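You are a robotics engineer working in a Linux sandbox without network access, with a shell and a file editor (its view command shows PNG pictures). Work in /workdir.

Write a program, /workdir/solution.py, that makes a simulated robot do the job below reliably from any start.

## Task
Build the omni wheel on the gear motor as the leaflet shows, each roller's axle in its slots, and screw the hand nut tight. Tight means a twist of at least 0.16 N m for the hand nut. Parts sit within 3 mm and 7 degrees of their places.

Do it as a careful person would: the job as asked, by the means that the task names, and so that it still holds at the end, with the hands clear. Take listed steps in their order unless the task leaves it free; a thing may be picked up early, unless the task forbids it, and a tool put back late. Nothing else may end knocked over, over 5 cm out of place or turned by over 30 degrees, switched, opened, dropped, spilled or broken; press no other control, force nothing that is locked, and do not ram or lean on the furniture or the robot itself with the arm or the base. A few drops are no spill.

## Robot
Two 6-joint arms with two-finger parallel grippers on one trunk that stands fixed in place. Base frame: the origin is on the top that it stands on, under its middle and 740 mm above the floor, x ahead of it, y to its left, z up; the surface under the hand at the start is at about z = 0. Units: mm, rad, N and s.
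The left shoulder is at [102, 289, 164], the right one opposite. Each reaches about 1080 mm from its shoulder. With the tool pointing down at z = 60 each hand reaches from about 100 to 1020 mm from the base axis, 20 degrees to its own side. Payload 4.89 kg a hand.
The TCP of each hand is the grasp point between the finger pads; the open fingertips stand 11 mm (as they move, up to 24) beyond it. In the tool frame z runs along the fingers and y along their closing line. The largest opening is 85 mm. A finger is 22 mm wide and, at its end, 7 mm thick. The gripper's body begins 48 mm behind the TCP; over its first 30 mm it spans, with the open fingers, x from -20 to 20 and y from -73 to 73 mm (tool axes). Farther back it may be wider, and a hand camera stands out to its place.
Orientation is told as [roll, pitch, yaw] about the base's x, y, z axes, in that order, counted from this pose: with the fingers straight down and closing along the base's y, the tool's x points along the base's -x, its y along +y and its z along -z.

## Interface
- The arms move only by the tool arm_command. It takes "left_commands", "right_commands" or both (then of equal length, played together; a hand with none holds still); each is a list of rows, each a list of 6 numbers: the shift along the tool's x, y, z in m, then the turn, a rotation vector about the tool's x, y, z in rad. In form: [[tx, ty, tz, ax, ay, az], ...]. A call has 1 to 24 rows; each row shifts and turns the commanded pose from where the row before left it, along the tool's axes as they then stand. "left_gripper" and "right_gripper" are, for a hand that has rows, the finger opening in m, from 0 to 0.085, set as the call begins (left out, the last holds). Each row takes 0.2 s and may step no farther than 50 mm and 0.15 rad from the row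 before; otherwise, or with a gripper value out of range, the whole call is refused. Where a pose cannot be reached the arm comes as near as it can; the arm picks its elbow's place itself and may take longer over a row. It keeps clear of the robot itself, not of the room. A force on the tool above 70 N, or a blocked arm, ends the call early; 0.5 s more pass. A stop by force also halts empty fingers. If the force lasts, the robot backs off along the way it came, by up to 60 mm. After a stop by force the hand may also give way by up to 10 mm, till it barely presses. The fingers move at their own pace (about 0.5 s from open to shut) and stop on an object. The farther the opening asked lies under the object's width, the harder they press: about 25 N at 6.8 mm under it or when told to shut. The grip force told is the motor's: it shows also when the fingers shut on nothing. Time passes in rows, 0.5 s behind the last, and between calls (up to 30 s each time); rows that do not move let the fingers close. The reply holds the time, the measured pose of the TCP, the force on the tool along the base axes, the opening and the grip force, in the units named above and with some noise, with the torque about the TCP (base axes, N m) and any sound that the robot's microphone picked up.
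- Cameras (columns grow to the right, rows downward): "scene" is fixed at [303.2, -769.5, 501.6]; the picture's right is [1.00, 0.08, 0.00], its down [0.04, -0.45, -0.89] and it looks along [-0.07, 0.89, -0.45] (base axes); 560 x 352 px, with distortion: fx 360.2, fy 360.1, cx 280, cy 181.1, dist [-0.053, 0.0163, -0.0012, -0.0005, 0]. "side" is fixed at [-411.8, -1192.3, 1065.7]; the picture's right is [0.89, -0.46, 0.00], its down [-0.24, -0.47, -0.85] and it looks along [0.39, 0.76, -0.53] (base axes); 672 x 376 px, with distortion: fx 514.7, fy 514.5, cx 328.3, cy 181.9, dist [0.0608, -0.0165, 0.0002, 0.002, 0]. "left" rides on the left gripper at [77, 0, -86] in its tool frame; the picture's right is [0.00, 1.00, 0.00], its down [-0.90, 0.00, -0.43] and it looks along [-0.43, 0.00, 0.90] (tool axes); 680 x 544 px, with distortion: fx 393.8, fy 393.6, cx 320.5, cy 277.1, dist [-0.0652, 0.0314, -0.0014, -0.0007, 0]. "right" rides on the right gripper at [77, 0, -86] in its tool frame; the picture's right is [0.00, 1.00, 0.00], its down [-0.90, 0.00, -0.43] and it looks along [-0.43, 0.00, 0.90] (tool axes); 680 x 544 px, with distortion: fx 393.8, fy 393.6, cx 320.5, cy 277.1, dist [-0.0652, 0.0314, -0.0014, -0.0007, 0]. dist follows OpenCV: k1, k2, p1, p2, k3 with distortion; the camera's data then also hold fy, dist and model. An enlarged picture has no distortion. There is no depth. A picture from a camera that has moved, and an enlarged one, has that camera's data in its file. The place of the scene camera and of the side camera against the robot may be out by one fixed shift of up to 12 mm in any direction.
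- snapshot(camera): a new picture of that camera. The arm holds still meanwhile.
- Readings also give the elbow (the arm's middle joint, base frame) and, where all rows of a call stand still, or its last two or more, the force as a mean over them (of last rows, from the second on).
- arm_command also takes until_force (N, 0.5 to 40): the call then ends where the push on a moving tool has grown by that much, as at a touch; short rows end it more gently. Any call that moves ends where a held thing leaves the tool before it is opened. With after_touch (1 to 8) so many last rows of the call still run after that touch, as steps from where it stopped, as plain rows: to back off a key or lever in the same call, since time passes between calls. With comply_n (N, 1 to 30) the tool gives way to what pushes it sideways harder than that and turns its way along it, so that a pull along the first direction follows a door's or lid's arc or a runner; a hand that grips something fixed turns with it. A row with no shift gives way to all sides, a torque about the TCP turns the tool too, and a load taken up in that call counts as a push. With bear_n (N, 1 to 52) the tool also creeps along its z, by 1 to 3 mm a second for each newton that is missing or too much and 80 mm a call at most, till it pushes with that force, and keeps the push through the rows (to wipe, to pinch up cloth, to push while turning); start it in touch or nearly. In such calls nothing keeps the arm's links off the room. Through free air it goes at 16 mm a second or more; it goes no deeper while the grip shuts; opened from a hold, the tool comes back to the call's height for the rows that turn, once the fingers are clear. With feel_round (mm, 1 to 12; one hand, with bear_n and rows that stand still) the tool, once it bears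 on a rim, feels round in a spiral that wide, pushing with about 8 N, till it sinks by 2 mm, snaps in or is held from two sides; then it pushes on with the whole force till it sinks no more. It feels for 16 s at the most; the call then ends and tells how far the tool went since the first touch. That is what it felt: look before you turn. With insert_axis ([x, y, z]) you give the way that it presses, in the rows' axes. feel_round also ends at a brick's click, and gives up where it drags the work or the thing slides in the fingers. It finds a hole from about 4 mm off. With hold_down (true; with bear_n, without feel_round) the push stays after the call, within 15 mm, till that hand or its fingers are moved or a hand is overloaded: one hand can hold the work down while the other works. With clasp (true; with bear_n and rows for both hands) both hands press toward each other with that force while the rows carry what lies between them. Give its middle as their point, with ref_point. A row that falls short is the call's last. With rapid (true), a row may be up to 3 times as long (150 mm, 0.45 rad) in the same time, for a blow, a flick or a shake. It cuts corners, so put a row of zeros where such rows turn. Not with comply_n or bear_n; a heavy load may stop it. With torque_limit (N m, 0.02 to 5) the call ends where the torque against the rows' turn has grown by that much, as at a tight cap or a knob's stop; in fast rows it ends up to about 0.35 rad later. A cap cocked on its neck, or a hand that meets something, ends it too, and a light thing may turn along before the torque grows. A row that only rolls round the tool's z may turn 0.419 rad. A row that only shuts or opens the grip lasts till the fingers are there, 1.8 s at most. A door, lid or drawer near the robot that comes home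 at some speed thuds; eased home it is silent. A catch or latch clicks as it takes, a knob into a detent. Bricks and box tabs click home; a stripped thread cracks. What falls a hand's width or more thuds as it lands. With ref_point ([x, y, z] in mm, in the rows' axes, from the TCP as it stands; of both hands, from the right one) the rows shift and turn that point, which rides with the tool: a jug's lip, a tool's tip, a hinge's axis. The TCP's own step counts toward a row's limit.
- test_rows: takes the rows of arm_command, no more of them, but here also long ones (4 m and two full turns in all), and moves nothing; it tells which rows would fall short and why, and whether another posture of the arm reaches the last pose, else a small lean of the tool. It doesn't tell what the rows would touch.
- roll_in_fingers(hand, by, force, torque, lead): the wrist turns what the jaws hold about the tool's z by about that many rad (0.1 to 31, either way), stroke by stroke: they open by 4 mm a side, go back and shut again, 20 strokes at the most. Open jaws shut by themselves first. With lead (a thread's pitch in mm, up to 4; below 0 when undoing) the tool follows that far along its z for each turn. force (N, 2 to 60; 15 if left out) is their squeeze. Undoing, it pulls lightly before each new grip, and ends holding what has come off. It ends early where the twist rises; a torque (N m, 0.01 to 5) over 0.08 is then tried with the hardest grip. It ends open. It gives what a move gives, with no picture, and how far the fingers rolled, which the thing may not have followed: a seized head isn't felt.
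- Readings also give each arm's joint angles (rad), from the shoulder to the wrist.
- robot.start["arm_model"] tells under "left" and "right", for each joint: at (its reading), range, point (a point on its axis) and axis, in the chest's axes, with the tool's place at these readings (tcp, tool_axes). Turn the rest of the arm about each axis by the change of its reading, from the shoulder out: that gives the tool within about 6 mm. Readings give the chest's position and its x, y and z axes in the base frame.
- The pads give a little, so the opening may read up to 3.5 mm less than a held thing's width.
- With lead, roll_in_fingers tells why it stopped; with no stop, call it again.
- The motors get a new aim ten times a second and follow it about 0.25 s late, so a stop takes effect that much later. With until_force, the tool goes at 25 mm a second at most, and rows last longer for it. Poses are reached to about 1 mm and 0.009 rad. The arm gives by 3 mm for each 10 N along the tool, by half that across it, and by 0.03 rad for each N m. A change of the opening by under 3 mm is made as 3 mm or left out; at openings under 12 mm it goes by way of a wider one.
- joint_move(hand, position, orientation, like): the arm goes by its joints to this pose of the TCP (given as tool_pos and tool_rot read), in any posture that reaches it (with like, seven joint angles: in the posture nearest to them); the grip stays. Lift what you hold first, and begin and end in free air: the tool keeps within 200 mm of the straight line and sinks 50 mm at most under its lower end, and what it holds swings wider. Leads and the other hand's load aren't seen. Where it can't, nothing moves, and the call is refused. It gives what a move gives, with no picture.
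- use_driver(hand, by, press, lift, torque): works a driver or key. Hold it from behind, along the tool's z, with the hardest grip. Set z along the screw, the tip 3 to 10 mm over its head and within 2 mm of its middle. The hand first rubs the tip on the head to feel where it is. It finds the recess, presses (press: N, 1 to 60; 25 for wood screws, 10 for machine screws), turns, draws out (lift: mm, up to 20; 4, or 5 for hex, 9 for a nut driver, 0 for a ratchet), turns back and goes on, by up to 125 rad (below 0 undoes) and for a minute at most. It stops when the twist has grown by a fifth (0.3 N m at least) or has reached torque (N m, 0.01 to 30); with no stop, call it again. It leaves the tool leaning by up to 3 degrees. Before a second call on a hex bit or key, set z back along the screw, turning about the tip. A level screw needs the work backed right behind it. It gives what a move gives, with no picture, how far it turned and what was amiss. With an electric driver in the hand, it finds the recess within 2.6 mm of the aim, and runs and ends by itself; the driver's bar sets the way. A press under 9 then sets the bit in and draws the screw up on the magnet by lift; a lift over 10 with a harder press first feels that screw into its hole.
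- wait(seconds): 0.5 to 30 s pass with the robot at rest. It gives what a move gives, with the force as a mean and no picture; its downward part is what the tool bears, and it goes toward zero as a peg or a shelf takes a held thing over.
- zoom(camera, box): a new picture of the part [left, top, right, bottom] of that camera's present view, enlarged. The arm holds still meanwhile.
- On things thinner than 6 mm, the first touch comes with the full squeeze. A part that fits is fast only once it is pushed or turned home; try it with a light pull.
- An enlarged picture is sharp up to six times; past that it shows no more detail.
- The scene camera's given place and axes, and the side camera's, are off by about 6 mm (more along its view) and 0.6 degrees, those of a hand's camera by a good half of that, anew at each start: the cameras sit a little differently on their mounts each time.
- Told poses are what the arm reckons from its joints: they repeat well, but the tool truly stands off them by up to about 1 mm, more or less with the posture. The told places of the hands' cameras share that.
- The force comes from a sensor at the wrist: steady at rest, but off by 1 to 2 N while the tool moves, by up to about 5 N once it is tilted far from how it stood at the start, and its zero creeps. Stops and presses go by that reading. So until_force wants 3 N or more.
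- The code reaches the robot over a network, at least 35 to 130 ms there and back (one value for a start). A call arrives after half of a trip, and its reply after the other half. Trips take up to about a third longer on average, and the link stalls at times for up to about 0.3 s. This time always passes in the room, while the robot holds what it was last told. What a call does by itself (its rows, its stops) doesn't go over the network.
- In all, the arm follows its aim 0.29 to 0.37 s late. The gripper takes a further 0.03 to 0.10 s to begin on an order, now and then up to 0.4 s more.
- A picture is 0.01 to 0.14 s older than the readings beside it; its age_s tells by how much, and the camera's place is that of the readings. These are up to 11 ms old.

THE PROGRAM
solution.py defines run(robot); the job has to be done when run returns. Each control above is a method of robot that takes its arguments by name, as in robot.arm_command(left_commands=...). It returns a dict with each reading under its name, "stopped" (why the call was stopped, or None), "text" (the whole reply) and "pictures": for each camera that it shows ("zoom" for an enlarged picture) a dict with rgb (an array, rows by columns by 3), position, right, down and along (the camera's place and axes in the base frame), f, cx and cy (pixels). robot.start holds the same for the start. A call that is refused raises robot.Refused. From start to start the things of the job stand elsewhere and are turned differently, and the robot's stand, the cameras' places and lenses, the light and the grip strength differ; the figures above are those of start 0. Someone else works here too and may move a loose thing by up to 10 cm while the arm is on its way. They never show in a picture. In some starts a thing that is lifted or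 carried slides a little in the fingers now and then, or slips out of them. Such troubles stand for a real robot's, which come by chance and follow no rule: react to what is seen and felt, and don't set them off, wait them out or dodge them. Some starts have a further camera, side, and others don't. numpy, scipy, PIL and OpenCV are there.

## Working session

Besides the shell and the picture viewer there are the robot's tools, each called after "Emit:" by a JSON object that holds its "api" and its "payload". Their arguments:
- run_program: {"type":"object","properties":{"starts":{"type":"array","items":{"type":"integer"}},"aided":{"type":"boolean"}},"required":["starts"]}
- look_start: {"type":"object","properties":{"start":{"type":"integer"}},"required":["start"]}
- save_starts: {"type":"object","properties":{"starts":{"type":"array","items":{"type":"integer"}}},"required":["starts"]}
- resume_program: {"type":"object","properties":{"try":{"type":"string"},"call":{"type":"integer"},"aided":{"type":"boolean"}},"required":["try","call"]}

Start 0 reads:
time_s: 0.0
left_tool_pos: [497.3, 418.5, 360.7]
left_tool_rot: [0.0, -0.001, -0.002]
left_wrist_force: [0.0, 0.0, 0.0]
left_torque: [0.0, 0.0, 0.0]
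left_grip_width: 85.1
left_grasp_force: 0.0
left_joint angles: [-0.309, -0.18, 0.0, 1.698, 1.522, 1.571, -0.311]
left_elbow: [-9.8, 389.9, 582.0]
right_tool_pos: [473.5, -27.8, 299.5]
right_tool_rot: [0.0, 0.0, 0.0]
right_wrist_force: [0.0, 0.0, 0.0]
right_torque: [0.0, 0.0, 0.0]
right_grip_width: 85.1
right_grasp_force: 0.1
right_joint angles: [0.522, 0.152, 0.0, 1.529, 1.681, 1.571, 0.52]
right_elbow: [111.9, -382.0, 584.1]
chest position: [-0.1, 0.2, 164.1]
chest axes: [[1.0, -0.0004, 0.0], [0.0004, 1.0, 0.0], [0.0, 0.0, 1.0]]
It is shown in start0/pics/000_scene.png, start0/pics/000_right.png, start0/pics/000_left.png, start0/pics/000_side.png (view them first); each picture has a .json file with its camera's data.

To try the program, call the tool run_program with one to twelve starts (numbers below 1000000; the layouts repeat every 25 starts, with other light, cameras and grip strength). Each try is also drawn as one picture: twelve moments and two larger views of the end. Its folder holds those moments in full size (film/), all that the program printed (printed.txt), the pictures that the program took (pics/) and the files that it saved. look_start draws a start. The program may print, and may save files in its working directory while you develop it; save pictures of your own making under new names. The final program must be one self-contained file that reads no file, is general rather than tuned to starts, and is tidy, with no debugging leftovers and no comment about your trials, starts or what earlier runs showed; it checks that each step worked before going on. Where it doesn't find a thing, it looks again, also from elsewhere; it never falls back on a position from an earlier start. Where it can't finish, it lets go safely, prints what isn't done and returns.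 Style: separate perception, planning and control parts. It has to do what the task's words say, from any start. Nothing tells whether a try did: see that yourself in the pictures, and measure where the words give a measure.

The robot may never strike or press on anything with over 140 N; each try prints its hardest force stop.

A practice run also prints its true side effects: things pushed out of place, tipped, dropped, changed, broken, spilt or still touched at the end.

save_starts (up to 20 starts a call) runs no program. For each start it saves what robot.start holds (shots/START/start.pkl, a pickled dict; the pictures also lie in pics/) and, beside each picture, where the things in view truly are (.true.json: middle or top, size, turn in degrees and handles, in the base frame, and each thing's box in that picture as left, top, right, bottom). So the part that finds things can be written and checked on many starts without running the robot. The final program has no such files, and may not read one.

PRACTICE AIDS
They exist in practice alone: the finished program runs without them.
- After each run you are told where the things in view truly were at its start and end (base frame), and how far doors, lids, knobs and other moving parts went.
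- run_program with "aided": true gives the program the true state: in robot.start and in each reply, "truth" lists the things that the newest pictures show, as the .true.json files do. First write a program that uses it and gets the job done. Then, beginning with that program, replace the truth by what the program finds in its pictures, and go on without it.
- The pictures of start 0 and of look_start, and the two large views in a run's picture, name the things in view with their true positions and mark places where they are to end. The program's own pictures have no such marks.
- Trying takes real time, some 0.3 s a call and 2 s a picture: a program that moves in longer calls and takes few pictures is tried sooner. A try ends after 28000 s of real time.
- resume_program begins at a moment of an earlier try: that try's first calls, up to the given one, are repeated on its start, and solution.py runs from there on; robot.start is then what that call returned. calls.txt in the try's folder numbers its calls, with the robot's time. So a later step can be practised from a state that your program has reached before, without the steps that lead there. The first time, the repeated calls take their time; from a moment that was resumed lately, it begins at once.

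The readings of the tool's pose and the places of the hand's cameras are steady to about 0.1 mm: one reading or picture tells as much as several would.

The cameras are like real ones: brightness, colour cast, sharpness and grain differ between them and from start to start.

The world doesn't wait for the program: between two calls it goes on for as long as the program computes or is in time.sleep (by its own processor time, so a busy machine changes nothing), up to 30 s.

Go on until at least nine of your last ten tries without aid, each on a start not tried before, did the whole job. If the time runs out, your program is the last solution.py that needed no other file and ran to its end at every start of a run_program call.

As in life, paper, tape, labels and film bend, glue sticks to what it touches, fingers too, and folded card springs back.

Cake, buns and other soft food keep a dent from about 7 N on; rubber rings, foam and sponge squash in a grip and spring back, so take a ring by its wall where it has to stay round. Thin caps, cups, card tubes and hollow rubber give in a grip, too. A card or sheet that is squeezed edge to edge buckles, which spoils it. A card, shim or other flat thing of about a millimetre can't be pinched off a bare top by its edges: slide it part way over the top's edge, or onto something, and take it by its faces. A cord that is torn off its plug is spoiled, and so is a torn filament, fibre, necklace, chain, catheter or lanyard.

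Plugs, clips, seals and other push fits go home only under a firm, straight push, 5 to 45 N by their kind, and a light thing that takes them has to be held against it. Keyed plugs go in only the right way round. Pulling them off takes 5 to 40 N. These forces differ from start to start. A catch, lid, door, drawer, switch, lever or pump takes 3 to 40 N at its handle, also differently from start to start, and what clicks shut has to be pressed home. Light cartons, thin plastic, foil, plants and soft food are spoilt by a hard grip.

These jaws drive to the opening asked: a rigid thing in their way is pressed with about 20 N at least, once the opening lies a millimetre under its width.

```bash
cd /workdir; ls -laR . | head -50; cat start0/pics/*.json; nproc; free -g; python3 -V
```

```text
.:
total 16
drwxr-xr-x  4 agent agent 4096 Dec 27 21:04 .
drwxr-xr-x 22 root  root  4096 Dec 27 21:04 ..
drwxr-xr-x  2 agent agent 4096 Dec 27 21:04 pics
drwxr-xr-x  3 agent agent 4096 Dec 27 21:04 start0

./pics:
total 8
drwxr-xr-x 2 agent agent 4096 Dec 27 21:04 .
drwxr-xr-x 4 agent agent 4096 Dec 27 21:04 ..

./start0:
total 12
drwxr-xr-x 3 agent agent 4096 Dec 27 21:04 .
drwxr-xr-x 4 agent agent 4096 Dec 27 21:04 ..
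drwxr-xr-x 2 agent agent 4096 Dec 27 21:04 pics

./start0/pics:
total 1484
drwxr-xr-x 2 agent agent   4096 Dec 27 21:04 .
drwxr-xr-x 3 agent agent   4096 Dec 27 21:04 ..
-rw-r--r-- 1 agent agent    271 Jan  1  1970 000_left.json
-rw-r--r-- 1 agent agent 415805 Jan  1  1970 000_left.png
-rw-r--r-- 1 agent agent    272 Jan  1  1970 000_right.json
-rw-r--r-- 1 agent agent 428476 Jan  1  1970 000_right.png
-rw-r--r-- 1 agent agent    273 Jan  1  1970 000_scene.json
-rw-r--r-- 1 agent agent 273910 Jan  1  1970 000_scene.png
-rw-r--r-- 1 agent agent    275 Jan  1  1970 000_side.json
-rw-r--r-- 1 agent agent 372522 Jan  1  1970 000_side.png
{"position": [420.3, 417.0, 446.1], "right": [0.0024, 1.0, -0.0001], "down": [0.9018, -0.002, 0.432], "along": [0.432, -0.0011, -0.9018], "f": 393.8, "cx": 320.5, "cy": 277.1, "fy": 393.6, "dist": [-0.0652, 0.0314, -0.0014, -0.0007, 0], "model": "radial", "age_s": 0.032}{"position": [396.5, -27.5, 385.5], "right": [-0.0007, 1.0, 0.0002], "down": [0.9025, 0.0005, 0.4308], "along": [0.4308, 0.0005, -0.9025], "f": 393.8, "cx": 320.5, "cy": 277.1, "fy": 393.6, "dist": [-0.0652, 0.0314, -0.0014, -0.0007, 0], "model": "radial", "age_s": 0.023}{"position": [303.2, -769.5, 501.6], "right": [0.9969, 0.0788, 0.0], "down": [0.0357, -0.4516, -0.8915], "along": [-0.0702, 0.8887, -0.453], "f": 360.2, "cx": 280.0, "cy": 181.1, "fy": 360.1, "dist": [-0.053, 0.0163, -0.0012, -0.0005, 0], "model": "radial", "age_s": 0.052}{"position": [-411.8, -1192.3, 1065.7], "right": [0.8903, -0.4553, 0.0], "down": [-0.2406, -0.4705, -0.849], "along": [0.3865, 0.7559, -0.5284], "f": 514.7, "cx": 328.3, "cy": 181.9, "fy": 514.5, "dist": [0.0608, -0.0165, 0.0002, 0.002, 0], "model": "radial", "age_s": 0.042}2
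               total        used        free      shared  buff/cache   available
Mem:               3           0           3           0           0           3
Swap:              0           0           0
Python 3.13.15
```

View /workdir/start0/pics/000_scene.png

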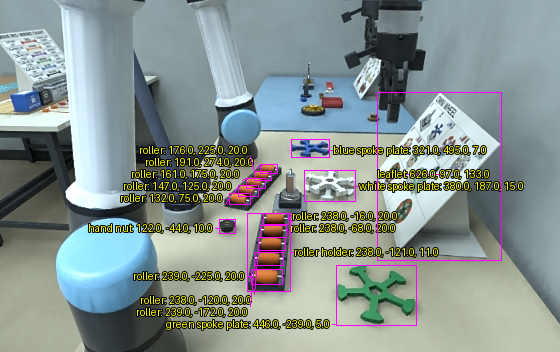

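View /workdir/start0/pics/000_right.png

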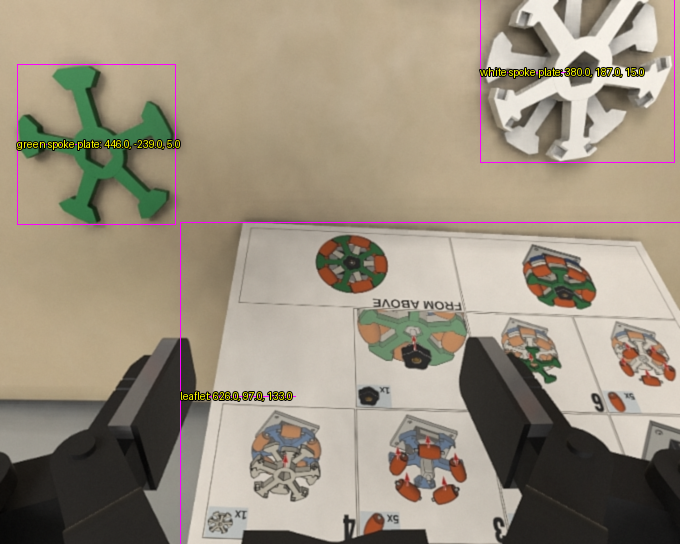

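View /workdir/start0/pics/000_left.png

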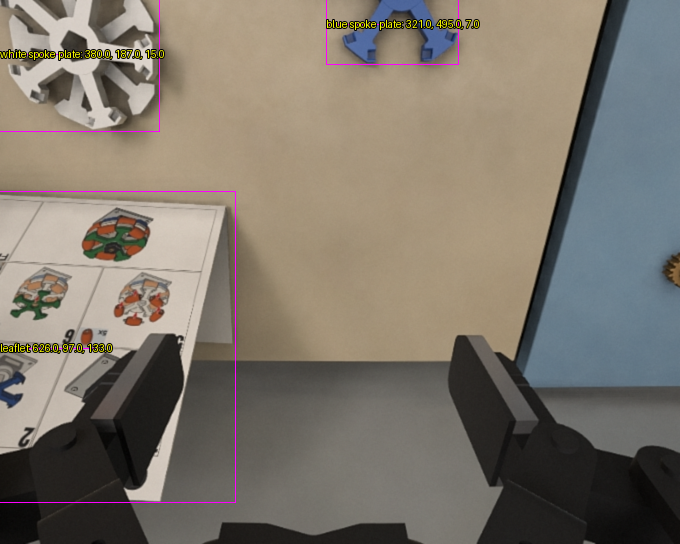

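View /workdir/start0/pics/000_side.png

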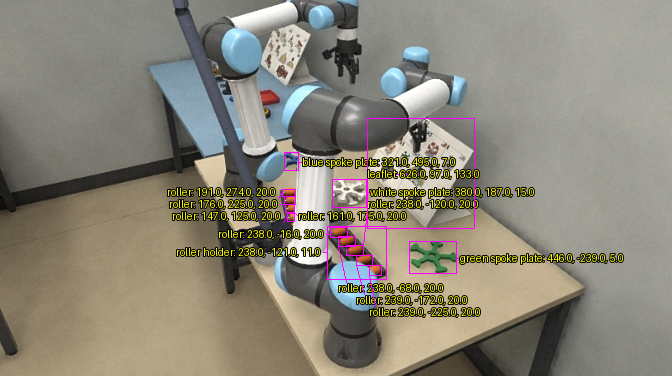

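Emit:
{"api": "save_starts", "payload": {"starts": [0,1,2,3,4,5,6,7,8,9,10,11,12,13,14,15,16,17,18,19]}}

```text
shots/0: start.pkl, pics/000_scene.true.json, pics/000_right.true.json, pics/000_left.true.json, pics/000_side.true.json
shots/1: start.pkl, pics/000_scene.true.json, pics/000_right.true.json, pics/000_left.true.json, pics/000_side.true.json
shots/2: start.pkl, pics/000_scene.true.json, pics/000_right.true.json, pics/000_left.true.json, pics/000_side.true.json
shots/3: start.pkl, pics/000_scene.true.json, pics/000_right.true.json, pics/000_left.true.json, pics/000_side.true.json
shots/4: start.pkl, pics/000_scene.true.json, pics/000_right.true.json, pics/000_left.true.json, pics/000_side.true.json
shots/5: start.pkl, pics/000_scene.true.json, pics/000_right.true.json, pics/000_left.true.json, pics/000_side.true.json
shots/6: start.pkl, pics/000_scene.true.json, pics/000_right.true.json, pics/000_left.true.json, pics/000_side.true.json
shots/7: start.pkl, pics/000_scene.true.json, pics/000_right.true.json, pics/000_left.true.json, pics/000_side.true.json
shots/8: start.pkl, pics/000_scene.true.json, pics/000_right.true.json, pics/000_left.true.json, pics/000_side.true.json
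shots/9: start.pkl, pics/000_scene.true.json, pics/000_right.true.json, pics/000_left.true.json, pics/000_side.true.json
shots/10: start.pkl, pics/000_scene.true.json, pics/000_right.true.json, pics/000_left.true.json, pics/000_side.true.json
shots/11: start.pkl, pics/000_scene.true.json, pics/000_right.true.json, pics/000_left.true.json, pics/000_side.true.json
shots/12: start.pkl, pics/000_scene.true.json, pics/000_right.true.json, pics/000_left.true.json, pics/000_side.true.json
shots/13: start.pkl, pics/000_scene.true.json, pics/000_right.true.json, pics/000_left.true.json, pics/000_side.true.json
shots/14: start.pkl, pics/000_scene.true.json, pics/000_right.true.json, pics/000_left.true.json, pics/000_side.true.json
shots/15: start.pkl, pics/000_scene.true.json, pics/000_right.true.json, pics/000_left.true.json, pics/000_side.true.json
shots/16: start.pkl, pics/000_scene.true.json, pics/000_right.true.json, pics/000_left.true.json, pics/000_side.true.json
shots/17: start.pkl, pics/000_scene.true.json, pics/000_right.true.json, pics/000_left.true.json, pics/000_side.true.json
shots/18: start.pkl, pics/000_scene.true.json, pics/000_right.true.json, pics/000_left.true.json, pics/000_side.true.json
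shots/19: start.pkl, pics/000_scene.true.json, pics/000_right.true.json, pics/000_left.true.json, pics/000_side.true.json
```

```bash
cd /workdir; ls shots/0 shots/0/pics; cat shots/0/pics/000_scene.true.json; echo; python3 -c "
import pickle
d=pickle.load(open('shots/0/start.pkl','rb'))
for k,v in d.items():
    if k=='pictures':
        for c,p in v.items(): print(c,{a:(b if a!='rgb' else b.shape) for a,b in p.items()})
    else: print(k,':',v)
"; pip list 2>/dev/null
```

```text
shots/0:
pics
start.pkl

shots/0/pics:
000_left.json
000_left.png
000_left.true.json
000_right.json
000_right.png
000_right.true.json
000_scene.json
000_scene.png
000_scene.true.json
000_side.json
000_side.png
000_side.true.json
{"time_s": 0.0, "things": [{"name": "blue spoke plate", "centre": [321.0, 495.0, 7.0], "size": [140.0, 146.0, 14.0], "yaw": 2.0, "tilt": 0, "foot_top_z": [0.0, 14.0], "box": [291, 139, 329, 157]}, {"name": "roller", "centre": [191.0, 274.0, 20.0], "size": [28.0, 28.0, 60.0], "yaw": -106.0, "tilt": 90, "foot_top_z": [3.0, 37.0], "box": [260, 164, 277, 173]}, {"name": "roller", "centre": [176.0, 225.0, 20.0], "size": [28.0, 28.0, 60.0], "yaw": -106.0, "tilt": 90, "foot_top_z": [3.0, 37.0], "box": [254, 171, 271, 180]}, {"name": "roller", "centre": [161.0, 175.0, 20.0], "size": [28.0, 28.0, 60.0], "yaw": -106.0, "tilt": 90, "foot_top_z": [3.0, 37.0], "box": [246, 178, 265, 188]}, {"name": "roller", "centre": [147.0, 125.0, 20.0], "size": [28.0, 28.0, 60.0], "yaw": -106.0, "tilt": 90, "foot_top_z": [3.0, 37.0], "box": [238, 185, 258, 196]}, {"name": "roller", "centre": [132.0, 75.0, 20.0], "size": [28.0, 28.0, 60.0], "yaw": -106.0, "tilt": 90, "foot_top_z": [3.0, 37.0], "box": [229, 193, 250, 204]}, {"name": "white spoke plate", "centre": [380.0, 187.0, 15.0], "size": [146.0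, 146.0, 29.0], "yaw": 10.0, "tilt": 0, "foot_top_z": [0.0, 29.0], "box": [304, 170, 355, 201]}, {"name": "roller", "centre": [238.0, -16.0, 20.0], "size": [28.0, 28.0, 60.0], "yaw": -90.0, "tilt": 90, "foot_top_z": [3.0, 37.0], "box": [263, 213, 288, 224]}, {"name": "roller", "centre": [238.0, -68.0, 20.0], "size": [28.0, 28.0, 60.0], "yaw": -90.0, "tilt": 90, "foot_top_z": [3.0, 37.0], "box": [260, 225, 286, 237]}, {"name": "roller", "centre": [238.0, -120.0, 20.0], "size": [28.0, 28.0, 60.0], "yaw": -90.0, "tilt": 90, "foot_top_z": [3.0, 37.0], "box": [258, 237, 285, 250]}, {"name": "roller", "centre": [239.0, -172.0, 20.0], "size": [28.0, 28.0, 60.0], "yaw": -90.0, "tilt": 90, "foot_top_z": [3.0, 37.0], "box": [254, 252, 283, 265]}, {"name": "roller", "centre": [239.0, -225.0, 20.0], "size": [28.0, 28.0, 60.0], "yaw": -90.0, "tilt": 90, "foot_top_z": [3.0, 37.0], "box": [251, 269, 282, 284]}, {"name": "green spoke plate", "centre": [446.0, -239.0, 5.0], "size": [140.0, 146.0, 10.0], "yaw": -175.0, "tilt": 0, "foot_top_z": [0.0, 10.0], "box": [336, 265, 416, 325]}, {"name": "hand nut", "centre": [122.0, -44.0, 10.0], "size": [37.0, 39.0, 19.0], "yaw": 175.0, "tilt": 0, "foot_top_z": [0.0, 19.0], "box": [219, 219, 235, 233]}, {"name": "leaflet", "centre": [626.0, 97.0, 133.0], "size": [420.0, 193.0, 265.0], "yaw": -93.0, "tilt": 0, "foot_top_z": [0.0, 265.0], "box": [377, 92, 501, 260]}, {"name": "roller holder", "centre": [238.0, -121.0, 11.0], "size": [250.0, 72.0, 22.0], "yaw": -90.0, "tilt": 0, "foot_top_z": [0.0, 22.0], "box": [247, 213, 290, 291]}]}
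stopped : None
text : time_s: 0.0
left_tool_pos: [497.3, 418.5, 360.7]
left_tool_rot: [0.0, -0.001, -0.002]
left_wrist_force: [0.0, 0.0, 0.0]
left_torque: [0.0, 0.0, 0.0]
left_grip_width: 85.1
left_grasp_force: 0.0
left_joint angles: [-0.309, -0.18, 0.0, 1.698, 1.522, 1.571, -0.311]
left_elbow: [-9.8, 389.9, 582.0]
right_tool_pos: [473.5, -27.8, 299.5]
right_tool_rot: [0.0, 0.0, 0.0]
right_wrist_force: [0.0, 0.0, 0.0]
right_torque: [0.0, 0.0, 0.0]
right_grip_width: 85.1
right_grasp_force: 0.1
right_joint angles: [0.522, 0.152, 0.0, 1.529, 1.681, 1.571, 0.52]
right_elbow: [111.9, -382.0, 584.1]
chest position: [-0.1, 0.2, 164.1]
chest axes: [[1.0, -0.0004, 0.0], [0.0004, 1.0, 0.0], [0.0, 0.0, 1.0]]
time_s : 0.0
left_tool_pos : [497.3, 418.5, 360.7]
left_tool_rot : [0.0, -0.001, -0.002]
left_wrist_force : [0.0, 0.0, 0.0]
left_torque : [0.0, 0.0, 0.0]
left_grip_width : 85.1
left_grasp_force : 0.0
left_joint angles : [-0.309, -0.18, 0.0, 1.698, 1.522, 1.571, -0.311]
left_elbow : [-9.8, 389.9, 582.0]
right_tool_pos : [473.5, -27.8, 299.5]
right_tool_rot : [0.0, 0.0, 0.0]
right_wrist_force : [0.0, 0.0, 0.0]
right_torque : [0.0, 0.0, 0.0]
right_grip_width : 85.1
right_grasp_force : 0.1
right_joint angles : [0.522, 0.152, 0.0, 1.529, 1.681, 1.571, 0.52]
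right_elbow : [111.9, -382.0, 584.1]
chest position : [-0.1, 0.2, 164.1]
chest axes : [[1.0, -0.0004, 0.0], [0.0004, 1.0, 0.0], [0.0, 0.0, 1.0]]
scene {'position': array([ 303.2, -769.5,  501.6]), 'right': array([0.9969, 0.0788, 0.    ]), 'down': array([ 0.0357, -0.4516, -0.8915]), 'along': array([-0.0702,  0.8887, -0.453 ]), 'f': 360.2, 'cx': 280.0, 'cy': 181.1, 'fy': 360.1, 'dist': array([-0.053 ,  0.0163, -0.0012, -0.0005,  0.    ]), 'model': 'radial', 'age_s': 0.052, 'rgb': (352, 560, 3)}
right {'position': array([396.5, -27.5, 385.5]), 'right': array([-7.e-04,  1.e+00,  2.e-04]), 'down': array([9.025e-01, 5.000e-04, 4.308e-01]), 'along': array([ 4.308e-01,  5.000e-04, -9.025e-01]), 'f': 393.8, 'cx': 320.5, 'cy': 277.1, 'fy': 393.6, 'dist': array([-0.0652,  0.0314, -0.0014, -0.0007,  0.    ]), 'model': 'radial', 'age_s': 0.023, 'rgb': (544, 680, 3)}
left {'position': array([420.3, 417. , 446.1]), 'right': array([ 2.4e-03,  1.0e+00, -1.0e-04]), 'down': array([ 0.9018, -0.002 ,  0.432 ]), 'along': array([ 0.432 , -0.0011, -0.9018]), 'f': 393.8, 'cx': 320.5, 'cy': 277.1, 'fy': 393.6, 'dist': array([-0.0652,  0.0314, -0.0014, -0.0007,  0.    ]), 'model': 'radial', 'age_s': 0.032, 'rgb': (544, 680, 3)}
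side {'position': array([ -411.8, -1192.3,  1065.7]), 'right': array([ 0.8903, -0.4553,  0.    ]), 'down': array([-0.2406, -0.4705, -0.849 ]), 'along': array([ 0.3865,  0.7559, -0.5284]), 'f': 514.7, 'cx': 328.3, 'cy': 181.9, 'fy': 514.5, 'dist': array([ 0.0608, -0.0165,  0.0002,  0.002 ,  0.    ]), 'model': 'radial', 'age_s': 0.042, 'rgb': (376, 672, 3)}
arm_model : {'left': {'at': [-0.30875, -0.17959, 0.0, 1.6989, 1.52123, 1.5701, -0.31067], 'range': [[-2.96706, 2.96706], [-1.65806, 1.95477], [0.0, 0.0], [0.03491, 2.86234], [-1.15192, 4.76475], [-2.96706, 2.96706], [-3.05433, 3.05433]], 'point': [[60.0, 420.0, 0.0], [101.9, 288.5, 0.0], [101.9, 288.5, 0.0], [-10.2, 390.3, 418.2], [362.8, 509.2, 438.4], [401.4, 388.2, 438.4], [496.9, 418.6, 338.6]], 'axis': [[0.0, 0.0, -1.0], [-0.3038, 0.9527, 0.0], [0.0, 0.0, 0.0], [-0.3038, 0.9527, 0.0], [0.3038, -0.9527, 0.0], [0.9527, 0.3038, 0.0019], [-0.002, 0.0001, 1.0]], 'slides': [False, False, False, False, False, False, False], 'tcp': [497.2, 418.6, 196.5], 'tool_axes': [[-1.0, 0.002, -0.002], [0.002, 1.0, -0.0001], [0.002, -0.0001, -1.0]]}, 'right': {'at': [0.52185, 0.15184, 0.0, 1.52821, 1.6811, 1.57062, 0.52063], 'range': [[-2.96706, 2.96706], [-1.65806, 1.95477], [0.0, 0.0], [0.03491, 2.86234], [-1.15192, 4.76475], [-2.96706, 2.96706], [-3.05433, 3.05433]], 'point': [[60.0, -420.0, 0.0], [-8.8, -300.4, 0.0], [-8.8, -300.4, 0.0], [112.3, -381.9, 420.1], [450.1, -187.7, 377.3], [386.8, -77.6, 377.3], [473.5, -27.6, 277.4]], 'axis': [[0.0, 0.0, 1.0], [-0.4984, 0.8669, 0.0], [0.0, 0.0, 0.0], [-0.4984, 0.8669, 0.0], [0.4984, -0.8669, 0.0], [-0.8669, -0.4984, -0.0009], [0.0007, 0.0006, -1.0]], 'slides': [False, False, False, False, False, False, False], 'tcp': [473.6, -27.6, 135.4], 'tool_axes': [[-1.0, -0.0012, -0.0007], [-0.0012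, 1.0, 0.0006], [0.0007, 0.0006, -1.0]]}}
```

Emit:
{"api": "save_starts", "payload": {"starts": [20,21,22,23,24]}}

```text
shots/20: start.pkl, pics/000_scene.true.json, pics/000_right.true.json, pics/000_left.true.json, pics/000_side.true.json
shots/21: start.pkl, pics/000_scene.true.json, pics/000_right.true.json, pics/000_left.true.json, pics/000_side.true.json
shots/22: start.pkl, pics/000_scene.true.json, pics/000_right.true.json, pics/000_left.true.json, pics/000_side.true.json
shots/23: start.pkl, pics/000_scene.true.json, pics/000_right.true.json, pics/000_left.true.json, pics/000_side.true.json
shots/24: start.pkl, pics/000_scene.true.json, pics/000_right.true.json, pics/000_left.true.json, pics/000_side.true.json
```

```bash
cd /workdir; mkdir -p dev v; cat > dev/overview.py <<'E'
import pickle, json, numpy as np, cv2, glob
from PIL import Image
ims=[]
for s in range(25):
    d=pickle.load(open(f'shots/{s}/start.pkl','rb'))
    ims.append(d['pictures']['scene']['rgb'])
    print(s, d['left_tool_pos'], d['right_tool_pos'], d['chest position'], list(d['pictures']), d['pictures']['scene']['position'], d['pictures']['scene']['rgb'].shape, d['pictures']['left']['f'], d['arm_model']['left']['point'][0])
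    th={}
    for f in glob.glob(f'shots/{s}/pics/*.true.json'):
        for t in json.load(open(f))['things']:
            th[(t['name'],tuple(t['centre']))]=t
    for k in sorted(th):
        t=th[k]
        if t['name']!='roller': print('    ',t['name'],t['centre'],t['size'],t['yaw'],t['tilt'])
for k in range(3):
    sub=ims[k*9:k*9+9]
    sub=[cv2.resize(i,(560,352)) for i in sub]
    while len(sub)<9: sub.append(np.zeros_like(sub[0]))
    Image.fromarray(np.vstack([np.hstack(sub[i*3:i*3+3]) for i in range(3)])).save(f'v/ov{k}.png')
E
python3 dev/overview.py; python3 -c "import cv2,scipy,numpy;print(cv2.__version__,scipy.__version__,numpy.__version__)"; python3 -c "import matplotlib"; which gcc
```

```text
0 [497.3, 418.5, 360.7] [473.5, -27.8, 299.5] [-0.1, 0.2, 164.1] ['scene', 'right', 'left', 'side'] [ 303.2 -769.5  501.6] (352, 560, 3) 393.8 [60.0, 420.0, 0.0]
     blue spoke plate [321.0, 495.0, 7.0] [140.0, 146.0, 14.0] 2.0 0
     green spoke plate [446.0, -239.0, 5.0] [140.0, 146.0, 10.0] -175.0 0
     hand nut [122.0, -44.0, 10.0] [37.0, 39.0, 19.0] 175.0 0
     leaflet [626.0, 97.0, 133.0] [420.0, 193.0, 265.0] -93.0 0
     roller holder [238.0, -121.0, 11.0] [250.0, 72.0, 22.0] -90.0 0
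     white spoke plate [380.0, 187.0, 15.0] [146.0, 146.0, 29.0] 10.0 0
1 [598.9, 527.7, 339.6] [558.9, 45.6, 309.0] [-0.0, 0.1, 164.0] ['scene', 'right', 'left', 'side'] [  452.1 -1142.7   625.2] (352, 560, 3) 393.8 [60.0, 420.0, 0.0]
     blue spoke plate [271.0, 426.0, 7.0] [140.0, 146.0, 14.0] -94.0 0
     green spoke plate [402.0, -56.0, 5.0] [140.0, 146.0, 10.0] -113.0 0
     hand nut [417.0, -227.0, 10.0] [37.0, 39.0, 19.0] 78.0 0
     leaflet [645.0, 75.0, 133.0] [420.0, 193.0, 265.0] -88.0 0
     white spoke plate [372.0, 193.0, 15.0] [146.0, 146.0, 29.0] -58.0 0
2 [553.8, 537.3, 349.1] [559.4, -45.0, 355.3] [-0.0, -0.1, 164.1] ['scene', 'right', 'left', 'side'] [  71.9 -767.7  612.5] (352, 560, 3) 393.8 [60.0, 420.0, 0.0]
     blue spoke plate [443.0, 483.0, 7.0] [140.0, 146.0, 14.0] -127.0 0
     green spoke plate [320.0, -209.0, 5.0] [140.0, 146.0, 10.0] 159.0 0
     hand nut [175.0, -270.0, 10.0] [37.0, 39.0, 19.0] -167.0 0
     leaflet [627.0, 94.0, 133.0] [420.0, 193.0, 265.0] -87.0 0
     white spoke plate [392.0, 230.0, 15.0] [146.0, 146.0, 29.0] 171.0 0
3 [559.3, 420.7, 338.5] [467.6, -85.1, 353.7] [0.1, -0.0, 164.0] ['scene', 'right', 'left', 'side'] [ 552.4 -767.   343.6] (352, 560, 3) 393.8 [60.0, 420.0, 0.0]
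     blue spoke plate [442.0, 476.0, 7.0] [140.0, 146.0, 14.0] 76.0 0
     green spoke plate [420.0, -189.0, 5.0] [140.0, 146.0, 10.0] 1.0 0
     hand nut [21.0, -147.0, 10.0] [37.0, 39.0, 19.0] 46.0 0
     leaflet [632.0, 35.0, 133.0] [420.0, 193.0, 265.0] -93.0 0
     roller holder [263.0, -132.0, 11.0] [250.0, 72.0, 22.0] -94.0 0
     white spoke plate [406.0, 188.0, 15.0] [146.0, 146.0, 29.0] 25.0 0
4 [521.1, 549.7, 355.4] [388.5, 1.3, 381.4] [-0.0, -0.2, 164.0] ['scene', 'right', 'left', 'side'] [ 526.5 1043.4  385.3] (352, 560, 3) 393.8 [60.0, 420.0, 0.0]
     blue spoke plate [411.0, 465.0, 7.0] [140.0, 146.0, 14.0] -153.0 0
     green spoke plate [398.0, -55.0, 5.0] [140.0, 146.0, 10.0] -31.0 0
     hand nut [148.0, -337.0, 10.0] [37.0, 39.0, 19.0] -175.0 0
     leaflet [626.0, 42.0, 133.0] [420.0, 193.0, 265.0] -88.0 0
     roller holder [188.0, -124.0, 11.0] [250.0, 72.0, 22.0] -97.0 0
     white spoke plate [407.0, 188.0, 15.0] [146.0, 146.0, 29.0] 75.0 0
5 [479.4, 510.3, 370.5] [557.9, -58.1, 297.3] [-0.1, -0.2, 164.0] ['scene', 'right', 'left', 'side'] [ 359.2 -806.9  432.7] (352, 560, 3) 393.8 [60.0, 420.0, 0.0]
     blue spoke plate [346.0, 459.0, 7.0] [140.0, 146.0, 14.0] -86.0 0
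     green spoke plate [419.0, -142.0, 5.0] [140.0, 146.0, 10.0] -101.0 0
     hand nut [275.0, -305.0, 10.0] [37.0, 39.0, 19.0] -5.0 0
     leaflet [630.0, 65.0, 133.0] [420.0, 193.0, 265.0] -90.0 0
     white spoke plate [399.0, 147.0, 15.0] [146.0, 146.0, 29.0] 63.0 0
6 [385.1, 451.2, 342.9] [386.5, 39.6, 338.6] [-0.1, -0.0, 164.1] ['scene', 'right', 'left', 'side'] [ 178.  -756.4  554.2] (352, 560, 3) 393.8 [60.0, 420.0, 0.0]
     blue spoke plate [328.0, 478.0, 7.0] [140.0, 146.0, 14.0] -109.0 0
     green spoke plate [384.0, -28.0, 5.0] [140.0, 146.0, 10.0] 146.0 0
     hand nut [259.0, -283.0, 10.0] [37.0, 39.0, 19.0] -76.0 0
     leaflet [633.0, 107.0, 133.0] [420.0, 193.0, 265.0] -92.0 0
     roller holder [161.0, -98.0, 11.0] [250.0, 72.0, 22.0] -94.0 0
     white spoke plate [397.0, 218.0, 15.0] [146.0, 146.0, 29.0] -104.0 0
7 [467.1, 459.7, 345.5] [387.1, 37.9, 339.4] [0.1, -0.0, 163.8] ['scene', 'right', 'left', 'side'] [ -71.6 -807.6  587.9] (352, 560, 3) 393.8 [60.0, 420.0, 0.0]
     blue spoke plate [473.0, 430.0, 7.0] [140.0, 146.0, 14.0] -2.0 0
     green spoke plate [388.0, -73.0, 5.0] [140.0, 146.0, 10.0] -93.0 0
     hand nut [314.0, -336.0, 10.0] [37.0, 39.0, 19.0] -170.0 0
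     leaflet [641.0, -56.0, 133.0] [420.0, 193.0, 265.0] -92.0 0
     roller holder [159.0, -110.0, 11.0] [250.0, 72.0, 22.0] -59.0 0
     white spoke plate [352.0, 241.0, 15.0] [146.0, 146.0, 29.0] -94.0 0
8 [393.4, 539.5, 323.0] [561.3, -0.0, 338.4] [-0.0, 0.0, 163.9] ['scene', 'right', 'left', 'side'] [ 399.3 -848.9  344. ] (352, 560, 3) 393.8 [60.0, 420.0, 0.0]
     blue spoke plate [307.0, 489.0, 7.0] [140.0, 146.0, 14.0] -124.0 0
     green spoke plate [396.0, 37.0, 5.0] [140.0, 146.0, 10.0] -9.0 0
     hand nut [314.0, -348.0, 10.0] [37.0, 39.0, 19.0] -72.0 0
     leaflet [607.0, 99.0, 133.0] [420.0, 193.0, 265.0] -86.0 0
     white spoke plate [334.0, 267.0, 15.0] [146.0, 146.0, 29.0] -93.0 0
9 [446.5, 468.0, 307.9] [473.6, -30.1, 386.3] [0.2, 0.1, 164.0] ['scene', 'right', 'left', 'side'] [  404.  -1183.    402.6] (352, 560, 3) 393.8 [60.0, 420.0, 0.0]
     blue spoke plate [335.0, 359.0, 7.0] [140.0, 146.0, 14.0] -172.0 0
     green spoke plate [436.0, -160.0, 5.0] [140.0, 146.0, 10.0] -116.0 0
     hand nut [343.0, -327.0, 10.0] [37.0, 39.0, 19.0] -64.0 0
     leaflet [624.0, 177.0, 133.0] [420.0, 193.0, 265.0] -84.0 0
     white spoke plate [418.0, 135.0, 15.0] [146.0, 146.0, 29.0] -92.0 0
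10 [163.0, 802.0, 385.0] [388.6, 5.8, 370.8] [-0.0, 0.1, 164.2] ['scene', 'right', 'left', 'side'] [  71.2 -650.   464.2] (352, 560, 3) 393.8 [60.0, 420.0, 0.0]
     blue spoke plate [377.0, 533.0, 7.0] [140.0, 146.0, 14.0] -64.0 0
     green spoke plate [410.0, -41.0, 5.0] [140.0, 146.0, 10.0] 110.0 0
     hand nut [264.0, -158.0, 10.0] [37.0, 39.0, 19.0] 66.0 0
     leaflet [636.0, 86.0, 133.0] [420.0, 193.0, 265.0] -87.0 0
     roller holder [158.0, -100.0, 11.0] [250.0, 72.0, 22.0] -97.0 0
     white spoke plate [384.0, 180.0, 15.0] [146.0, 146.0, 29.0] 176.0 0
11 [438.8, 467.5, 312.9] [388.1, 14.2, 372.7] [0.1, 0.1, 163.9] ['scene', 'right', 'left', 'side'] [ 655.7 1025.7  408.8] (352, 560, 3) 393.8 [60.0, 420.0, 0.0]
     blue spoke plate [475.0, 483.0, 7.0] [140.0, 146.0, 14.0] 73.0 0
     green spoke plate [398.0, -39.0, 5.0] [140.0, 146.0, 10.0] 85.0 0
     hand nut [300.0, -372.0, 10.0] [37.0, 39.0, 19.0] -146.0 0
     leaflet [628.0, 67.0, 133.0] [420.0, 193.0, 265.0] -84.0 0
     roller holder [185.0, -110.0, 11.0] [250.0, 72.0, 22.0] -62.0 0
     white spoke plate [389.0, 215.0, 15.0] [146.0, 146.0, 29.0] -31.0 0
12 [452.0, 520.6, 301.4] [474.6, -16.8, 351.1] [0.0, -0.2, 164.0] ['scene', 'right', 'left', 'side'] [ 177.8 -711.2  473.3] (352, 560, 3) 393.8 [60.0, 420.0, 0.0]
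     blue spoke plate [322.0, 473.0, 7.0] [140.0, 146.0, 14.0] 52.0 0
     green spoke plate [314.0, -90.0, 5.0] [140.0, 146.0, 10.0] 179.0 0
     hand nut [330.0, -208.0, 10.0] [37.0, 39.0, 19.0] -137.0 0
     leaflet [635.0, 45.0, 133.0] [420.0, 193.0, 265.0] -87.0 0
     white spoke plate [438.0, 194.0, 15.0] [146.0, 146.0, 29.0] 90.0 0
13 [647.6, 413.1, 329.9] [555.8, -77.8, 311.9] [-0.1, 0.1, 164.0] ['scene', 'right', 'left', 'side'] [ 358.  -831.2  539.9] (352, 560, 3) 393.8 [60.0, 420.0, 0.0]
     blue spoke plate [319.0, 368.0, 7.0] [140.0, 146.0, 14.0] 88.0 0
     green spoke plate [402.0, -121.0, 5.0] [140.0, 146.0, 10.0] 69.0 0
     hand nut [269.0, -139.0, 10.0] [37.0, 39.0, 19.0] -76.0 0
     leaflet [646.0, -97.0, 133.0] [420.0, 193.0, 265.0] -89.0 0
     white spoke plate [374.0, 134.0, 15.0] [146.0, 146.0, 29.0] 88.0 0
14 [469.0, 442.4, 361.2] [473.4, -36.9, 386.1] [0.2, 0.1, 163.9] ['scene', 'right', 'left', 'side'] [464.7 972.6 401.5] (352, 560, 3) 393.8 [60.0, 420.0, 0.0]
     blue spoke plate [366.0, 424.0, 7.0] [140.0, 146.0, 14.0] -95.0 0
     green spoke plate [449.0, -263.0, 5.0] [140.0, 146.0, 10.0] 111.0 0
     hand nut [188.0, 30.0, 10.0] [37.0, 39.0, 19.0] 128.0 0
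     leaflet [646.0, 136.0, 133.0] [420.0, 193.0, 265.0] -89.0 0
     white spoke plate [401.0, 159.0, 15.0] [146.0, 146.0, 29.0] -35.0 0
15 [352.0, 747.2, 395.3] [557.5, -63.9, 320.6] [0.1, 0.1, 163.9] ['scene', 'right', 'left', 'side'] [  268.8 -1056.3   602.7] (352, 560, 3) 393.8 [60.0, 420.0, 0.0]
     blue spoke plate [483.0, 444.0, 7.0] [140.0, 146.0, 14.0] -61.0 0
     green spoke plate [422.0, -52.0, 5.0] [140.0, 146.0, 10.0] 96.0 0
     hand nut [305.0, -223.0, 10.0] [37.0, 39.0, 19.0] -133.0 0
     leaflet [650.0, -2.0, 133.0] [420.0, 193.0, 265.0] -90.0 0
     white spoke plate [437.0, 159.0, 15.0] [146.0, 146.0, 29.0] -163.0 0
16 [470.9, 415.2, 384.7] [471.6, -50.7, 382.5] [0.1, -0.1, 163.9] ['scene', 'right', 'left', 'side'] [377.8 990.9 479.6] (352, 560, 3) 393.8 [60.0, 420.0, 0.0]
     blue spoke plate [350.0, 424.0, 7.0] [140.0, 146.0, 14.0] -28.0 0
     green spoke plate [395.0, -100.0, 5.0] [140.0, 146.0, 10.0] -49.0 0
     hand nut [140.0, -289.0, 10.0] [37.0, 39.0, 19.0] -123.0 0
     leaflet [638.0, 136.0, 133.0] [420.0, 193.0, 265.0] -92.0 0
     white spoke plate [419.0, 167.0, 15.0] [146.0, 146.0, 29.0] 13.0 0
17 [506.4, 403.4, 331.0] [557.6, -62.2, 304.2] [0.0, 0.1, 164.0] ['scene', 'right', 'left', 'side'] [ 331.9 -907.2  441.4] (352, 560, 3) 393.8 [60.0, 420.0, 0.0]
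     blue spoke plate [478.0, 367.0, 7.0] [140.0, 146.0, 14.0] -29.0 0
     green spoke plate [355.0, -134.0, 5.0] [140.0, 146.0, 10.0] -175.0 0
     hand nut [371.0, -315.0, 10.0] [37.0, 39.0, 19.0] -42.0 0
     leaflet [639.0, 41.0, 133.0] [420.0, 193.0, 265.0] -91.0 0
     white spoke plate [388.0, 138.0, 15.0] [146.0, 146.0, 29.0] -139.0 0
18 [316.9, 789.2, 348.5] [466.7, 87.1, 338.5] [0.1, -0.1, 164.0] ['scene', 'right', 'left', 'side'] [  84.7 -601.8  501. ] (352, 560, 3) 393.8 [60.0, 420.0, 0.0]
     blue spoke plate [445.0, 463.0, 7.0] [140.0, 146.0, 14.0] 3.0 0
     drive wheel [335.0, 1040.0, 18.0] [118.0, 120.0, 36.0] -90.0 0
     green spoke plate [403.0, -16.0, 5.0] [140.0, 146.0, 10.0] -57.0 0
     hand nut [36.0, -120.0, 10.0] [37.0, 39.0, 19.0] 30.0 0
     leaflet [628.0, 107.0, 133.0] [420.0, 193.0, 265.0] -91.0 0
     white spoke plate [398.0, 252.0, 15.0] [146.0, 146.0, 29.0] -58.0 0
19 [509.0, 458.8, 356.4] [472.3, -41.6, 370.0] [-0.1, 0.1, 164.0] ['scene', 'right', 'left', 'side'] [ 566.1 -754.4  412.4] (352, 560, 3) 393.8 [60.0, 420.0, 0.0]
     blue spoke plate [441.0, 437.0, 7.0] [140.0, 146.0, 14.0] 168.0 0
     green spoke plate [400.0, -167.0, 5.0] [140.0, 146.0, 10.0] -67.0 0
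     hand nut [92.0, -169.0, 10.0] [37.0, 39.0, 19.0] -23.0 0
     leaflet [632.0, -5.0, 133.0] [420.0, 193.0, 265.0] -94.0 0
     roller holder [235.0, -145.0, 11.0] [250.0, 72.0, 22.0] -90.0 0
     white spoke plate [402.0, 170.0, 15.0] [146.0, 146.0, 29.0] 114.0 0
20 [482.1, 490.9, 294.2] [473.9, -31.4, 302.0] [0.0, 0.1, 163.9] ['scene', 'right', 'left', 'side'] [ 331.  -854.9  470.2] (352, 560, 3) 393.8 [60.0, 420.0, 0.0]
     blue spoke plate [506.0, 337.0, 7.0] [140.0, 146.0, 14.0] -34.0 0
     green spoke plate [413.0, -8.0, 5.0] [140.0, 146.0, 10.0] -62.0 0
     hand nut [344.0, -309.0, 10.0] [37.0, 39.0, 19.0] 36.0 0
     leaflet [645.0, -20.0, 133.0] [420.0, 193.0, 265.0] -89.0 0
     roller holder [165.0, -165.0, 11.0] [250.0, 72.0, 22.0] -75.0 0
     white spoke plate [361.0, 207.0, 15.0] [146.0, 146.0, 29.0] -56.0 0
21 [539.1, 305.9, 320.3] [464.3, -103.0, 369.1] [-0.0, 0.1, 164.1] ['scene', 'right', 'left', 'side'] [ 271.8 -841.4  579.7] (352, 560, 3) 393.8 [60.0, 420.0, 0.0]
     blue spoke plate [432.0, 352.0, 7.0] [140.0, 146.0, 14.0] 78.0 0
     green spoke plate [404.0, -160.0, 5.0] [140.0, 146.0, 10.0] -92.0 0
     hand nut [164.0, -61.0, 10.0] [37.0, 39.0, 19.0] -175.0 0
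     leaflet [620.0, -52.0, 133.0] [420.0, 193.0, 265.0] -96.0 0
     roller holder [258.0, -219.0, 11.0] [250.0, 72.0, 22.0] -95.0 0
     white spoke plate [376.0, 130.0, 15.0] [146.0, 146.0, 29.0] 25.0 0
22 [526.8, 529.8, 391.8] [474.6, -21.8, 384.6] [0.1, 0.1, 163.7] ['scene', 'right', 'left', 'side'] [ 576.3 -755.8  551.2] (352, 560, 3) 393.8 [60.0, 420.0, 0.0]
     blue spoke plate [399.0, 457.0, 7.0] [140.0, 146.0, 14.0] -162.0 0
     green spoke plate [436.0, -137.0, 5.0] [140.0, 146.0, 10.0] 174.0 0
     hand nut [239.0, -326.0, 10.0] [37.0, 39.0, 19.0] 72.0 0
     leaflet [631.0, 130.0, 133.0] [420.0, 193.0, 265.0] -89.0 0
     roller holder [257.0, -121.0, 11.0] [250.0, 72.0, 22.0] -84.0 0
     white spoke plate [402.0, 199.0, 15.0] [146.0, 146.0, 29.0] -56.0 0
23 [548.9, 345.6, 356.1] [576.9, -262.0, 300.5] [0.1, -0.0, 164.0] ['scene', 'right', 'left', 'side'] [  96.8 -847.3  524.1] (352, 560, 3) 393.8 [60.0, 420.0, 0.0]
     blue spoke plate [371.0, 349.0, 7.0] [140.0, 146.0, 14.0] 168.0 0
     green spoke plate [390.0, -307.0, 5.0] [140.0, 146.0, 10.0] -121.0 0
     hand nut [139.0, -57.0, 10.0] [37.0, 39.0, 19.0] 133.0 0
     leaflet [629.0, -132.0, 133.0] [420.0, 193.0, 265.0] -93.0 0
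     white spoke plate [388.0, 133.0, 15.0] [146.0, 146.0, 29.0] -17.0 0
24 [625.0, 417.2, 357.2] [526.7, -193.1, 369.7] [0.1, 0.1, 164.0] ['scene', 'right', 'left', 'side'] [606.3 927.1 468.7] (352, 560, 3) 393.8 [60.0, 420.0, 0.0]
     blue spoke plate [379.0, 411.0, 7.0] [140.0, 146.0, 14.0] 139.0 0
     green spoke plate [411.0, -185.0, 5.0] [140.0, 146.0, 10.0] -69.0 0
     hand nut [92.0, -36.0, 10.0] [37.0, 39.0, 19.0] -130.0 0
     leaflet [622.0, -50.0, 133.0] [420.0, 193.0, 265.0] -90.0 0
     white spoke plate [366.0, 139.0, 15.0] [146.0, 146.0, 29.0] -43.0 0
4.12.0 1.16.1 2.3.5Traceback (most recent call last):
  File "<string>", line 1, in <module>
    import matplotlib
ModuleNotFoundError: No module named 'matplotlib'
which: no gcc in (/usr/local/sbin:/usr/local/bin:/usr/sbin:/usr/bin:/sbin:/bin)
```

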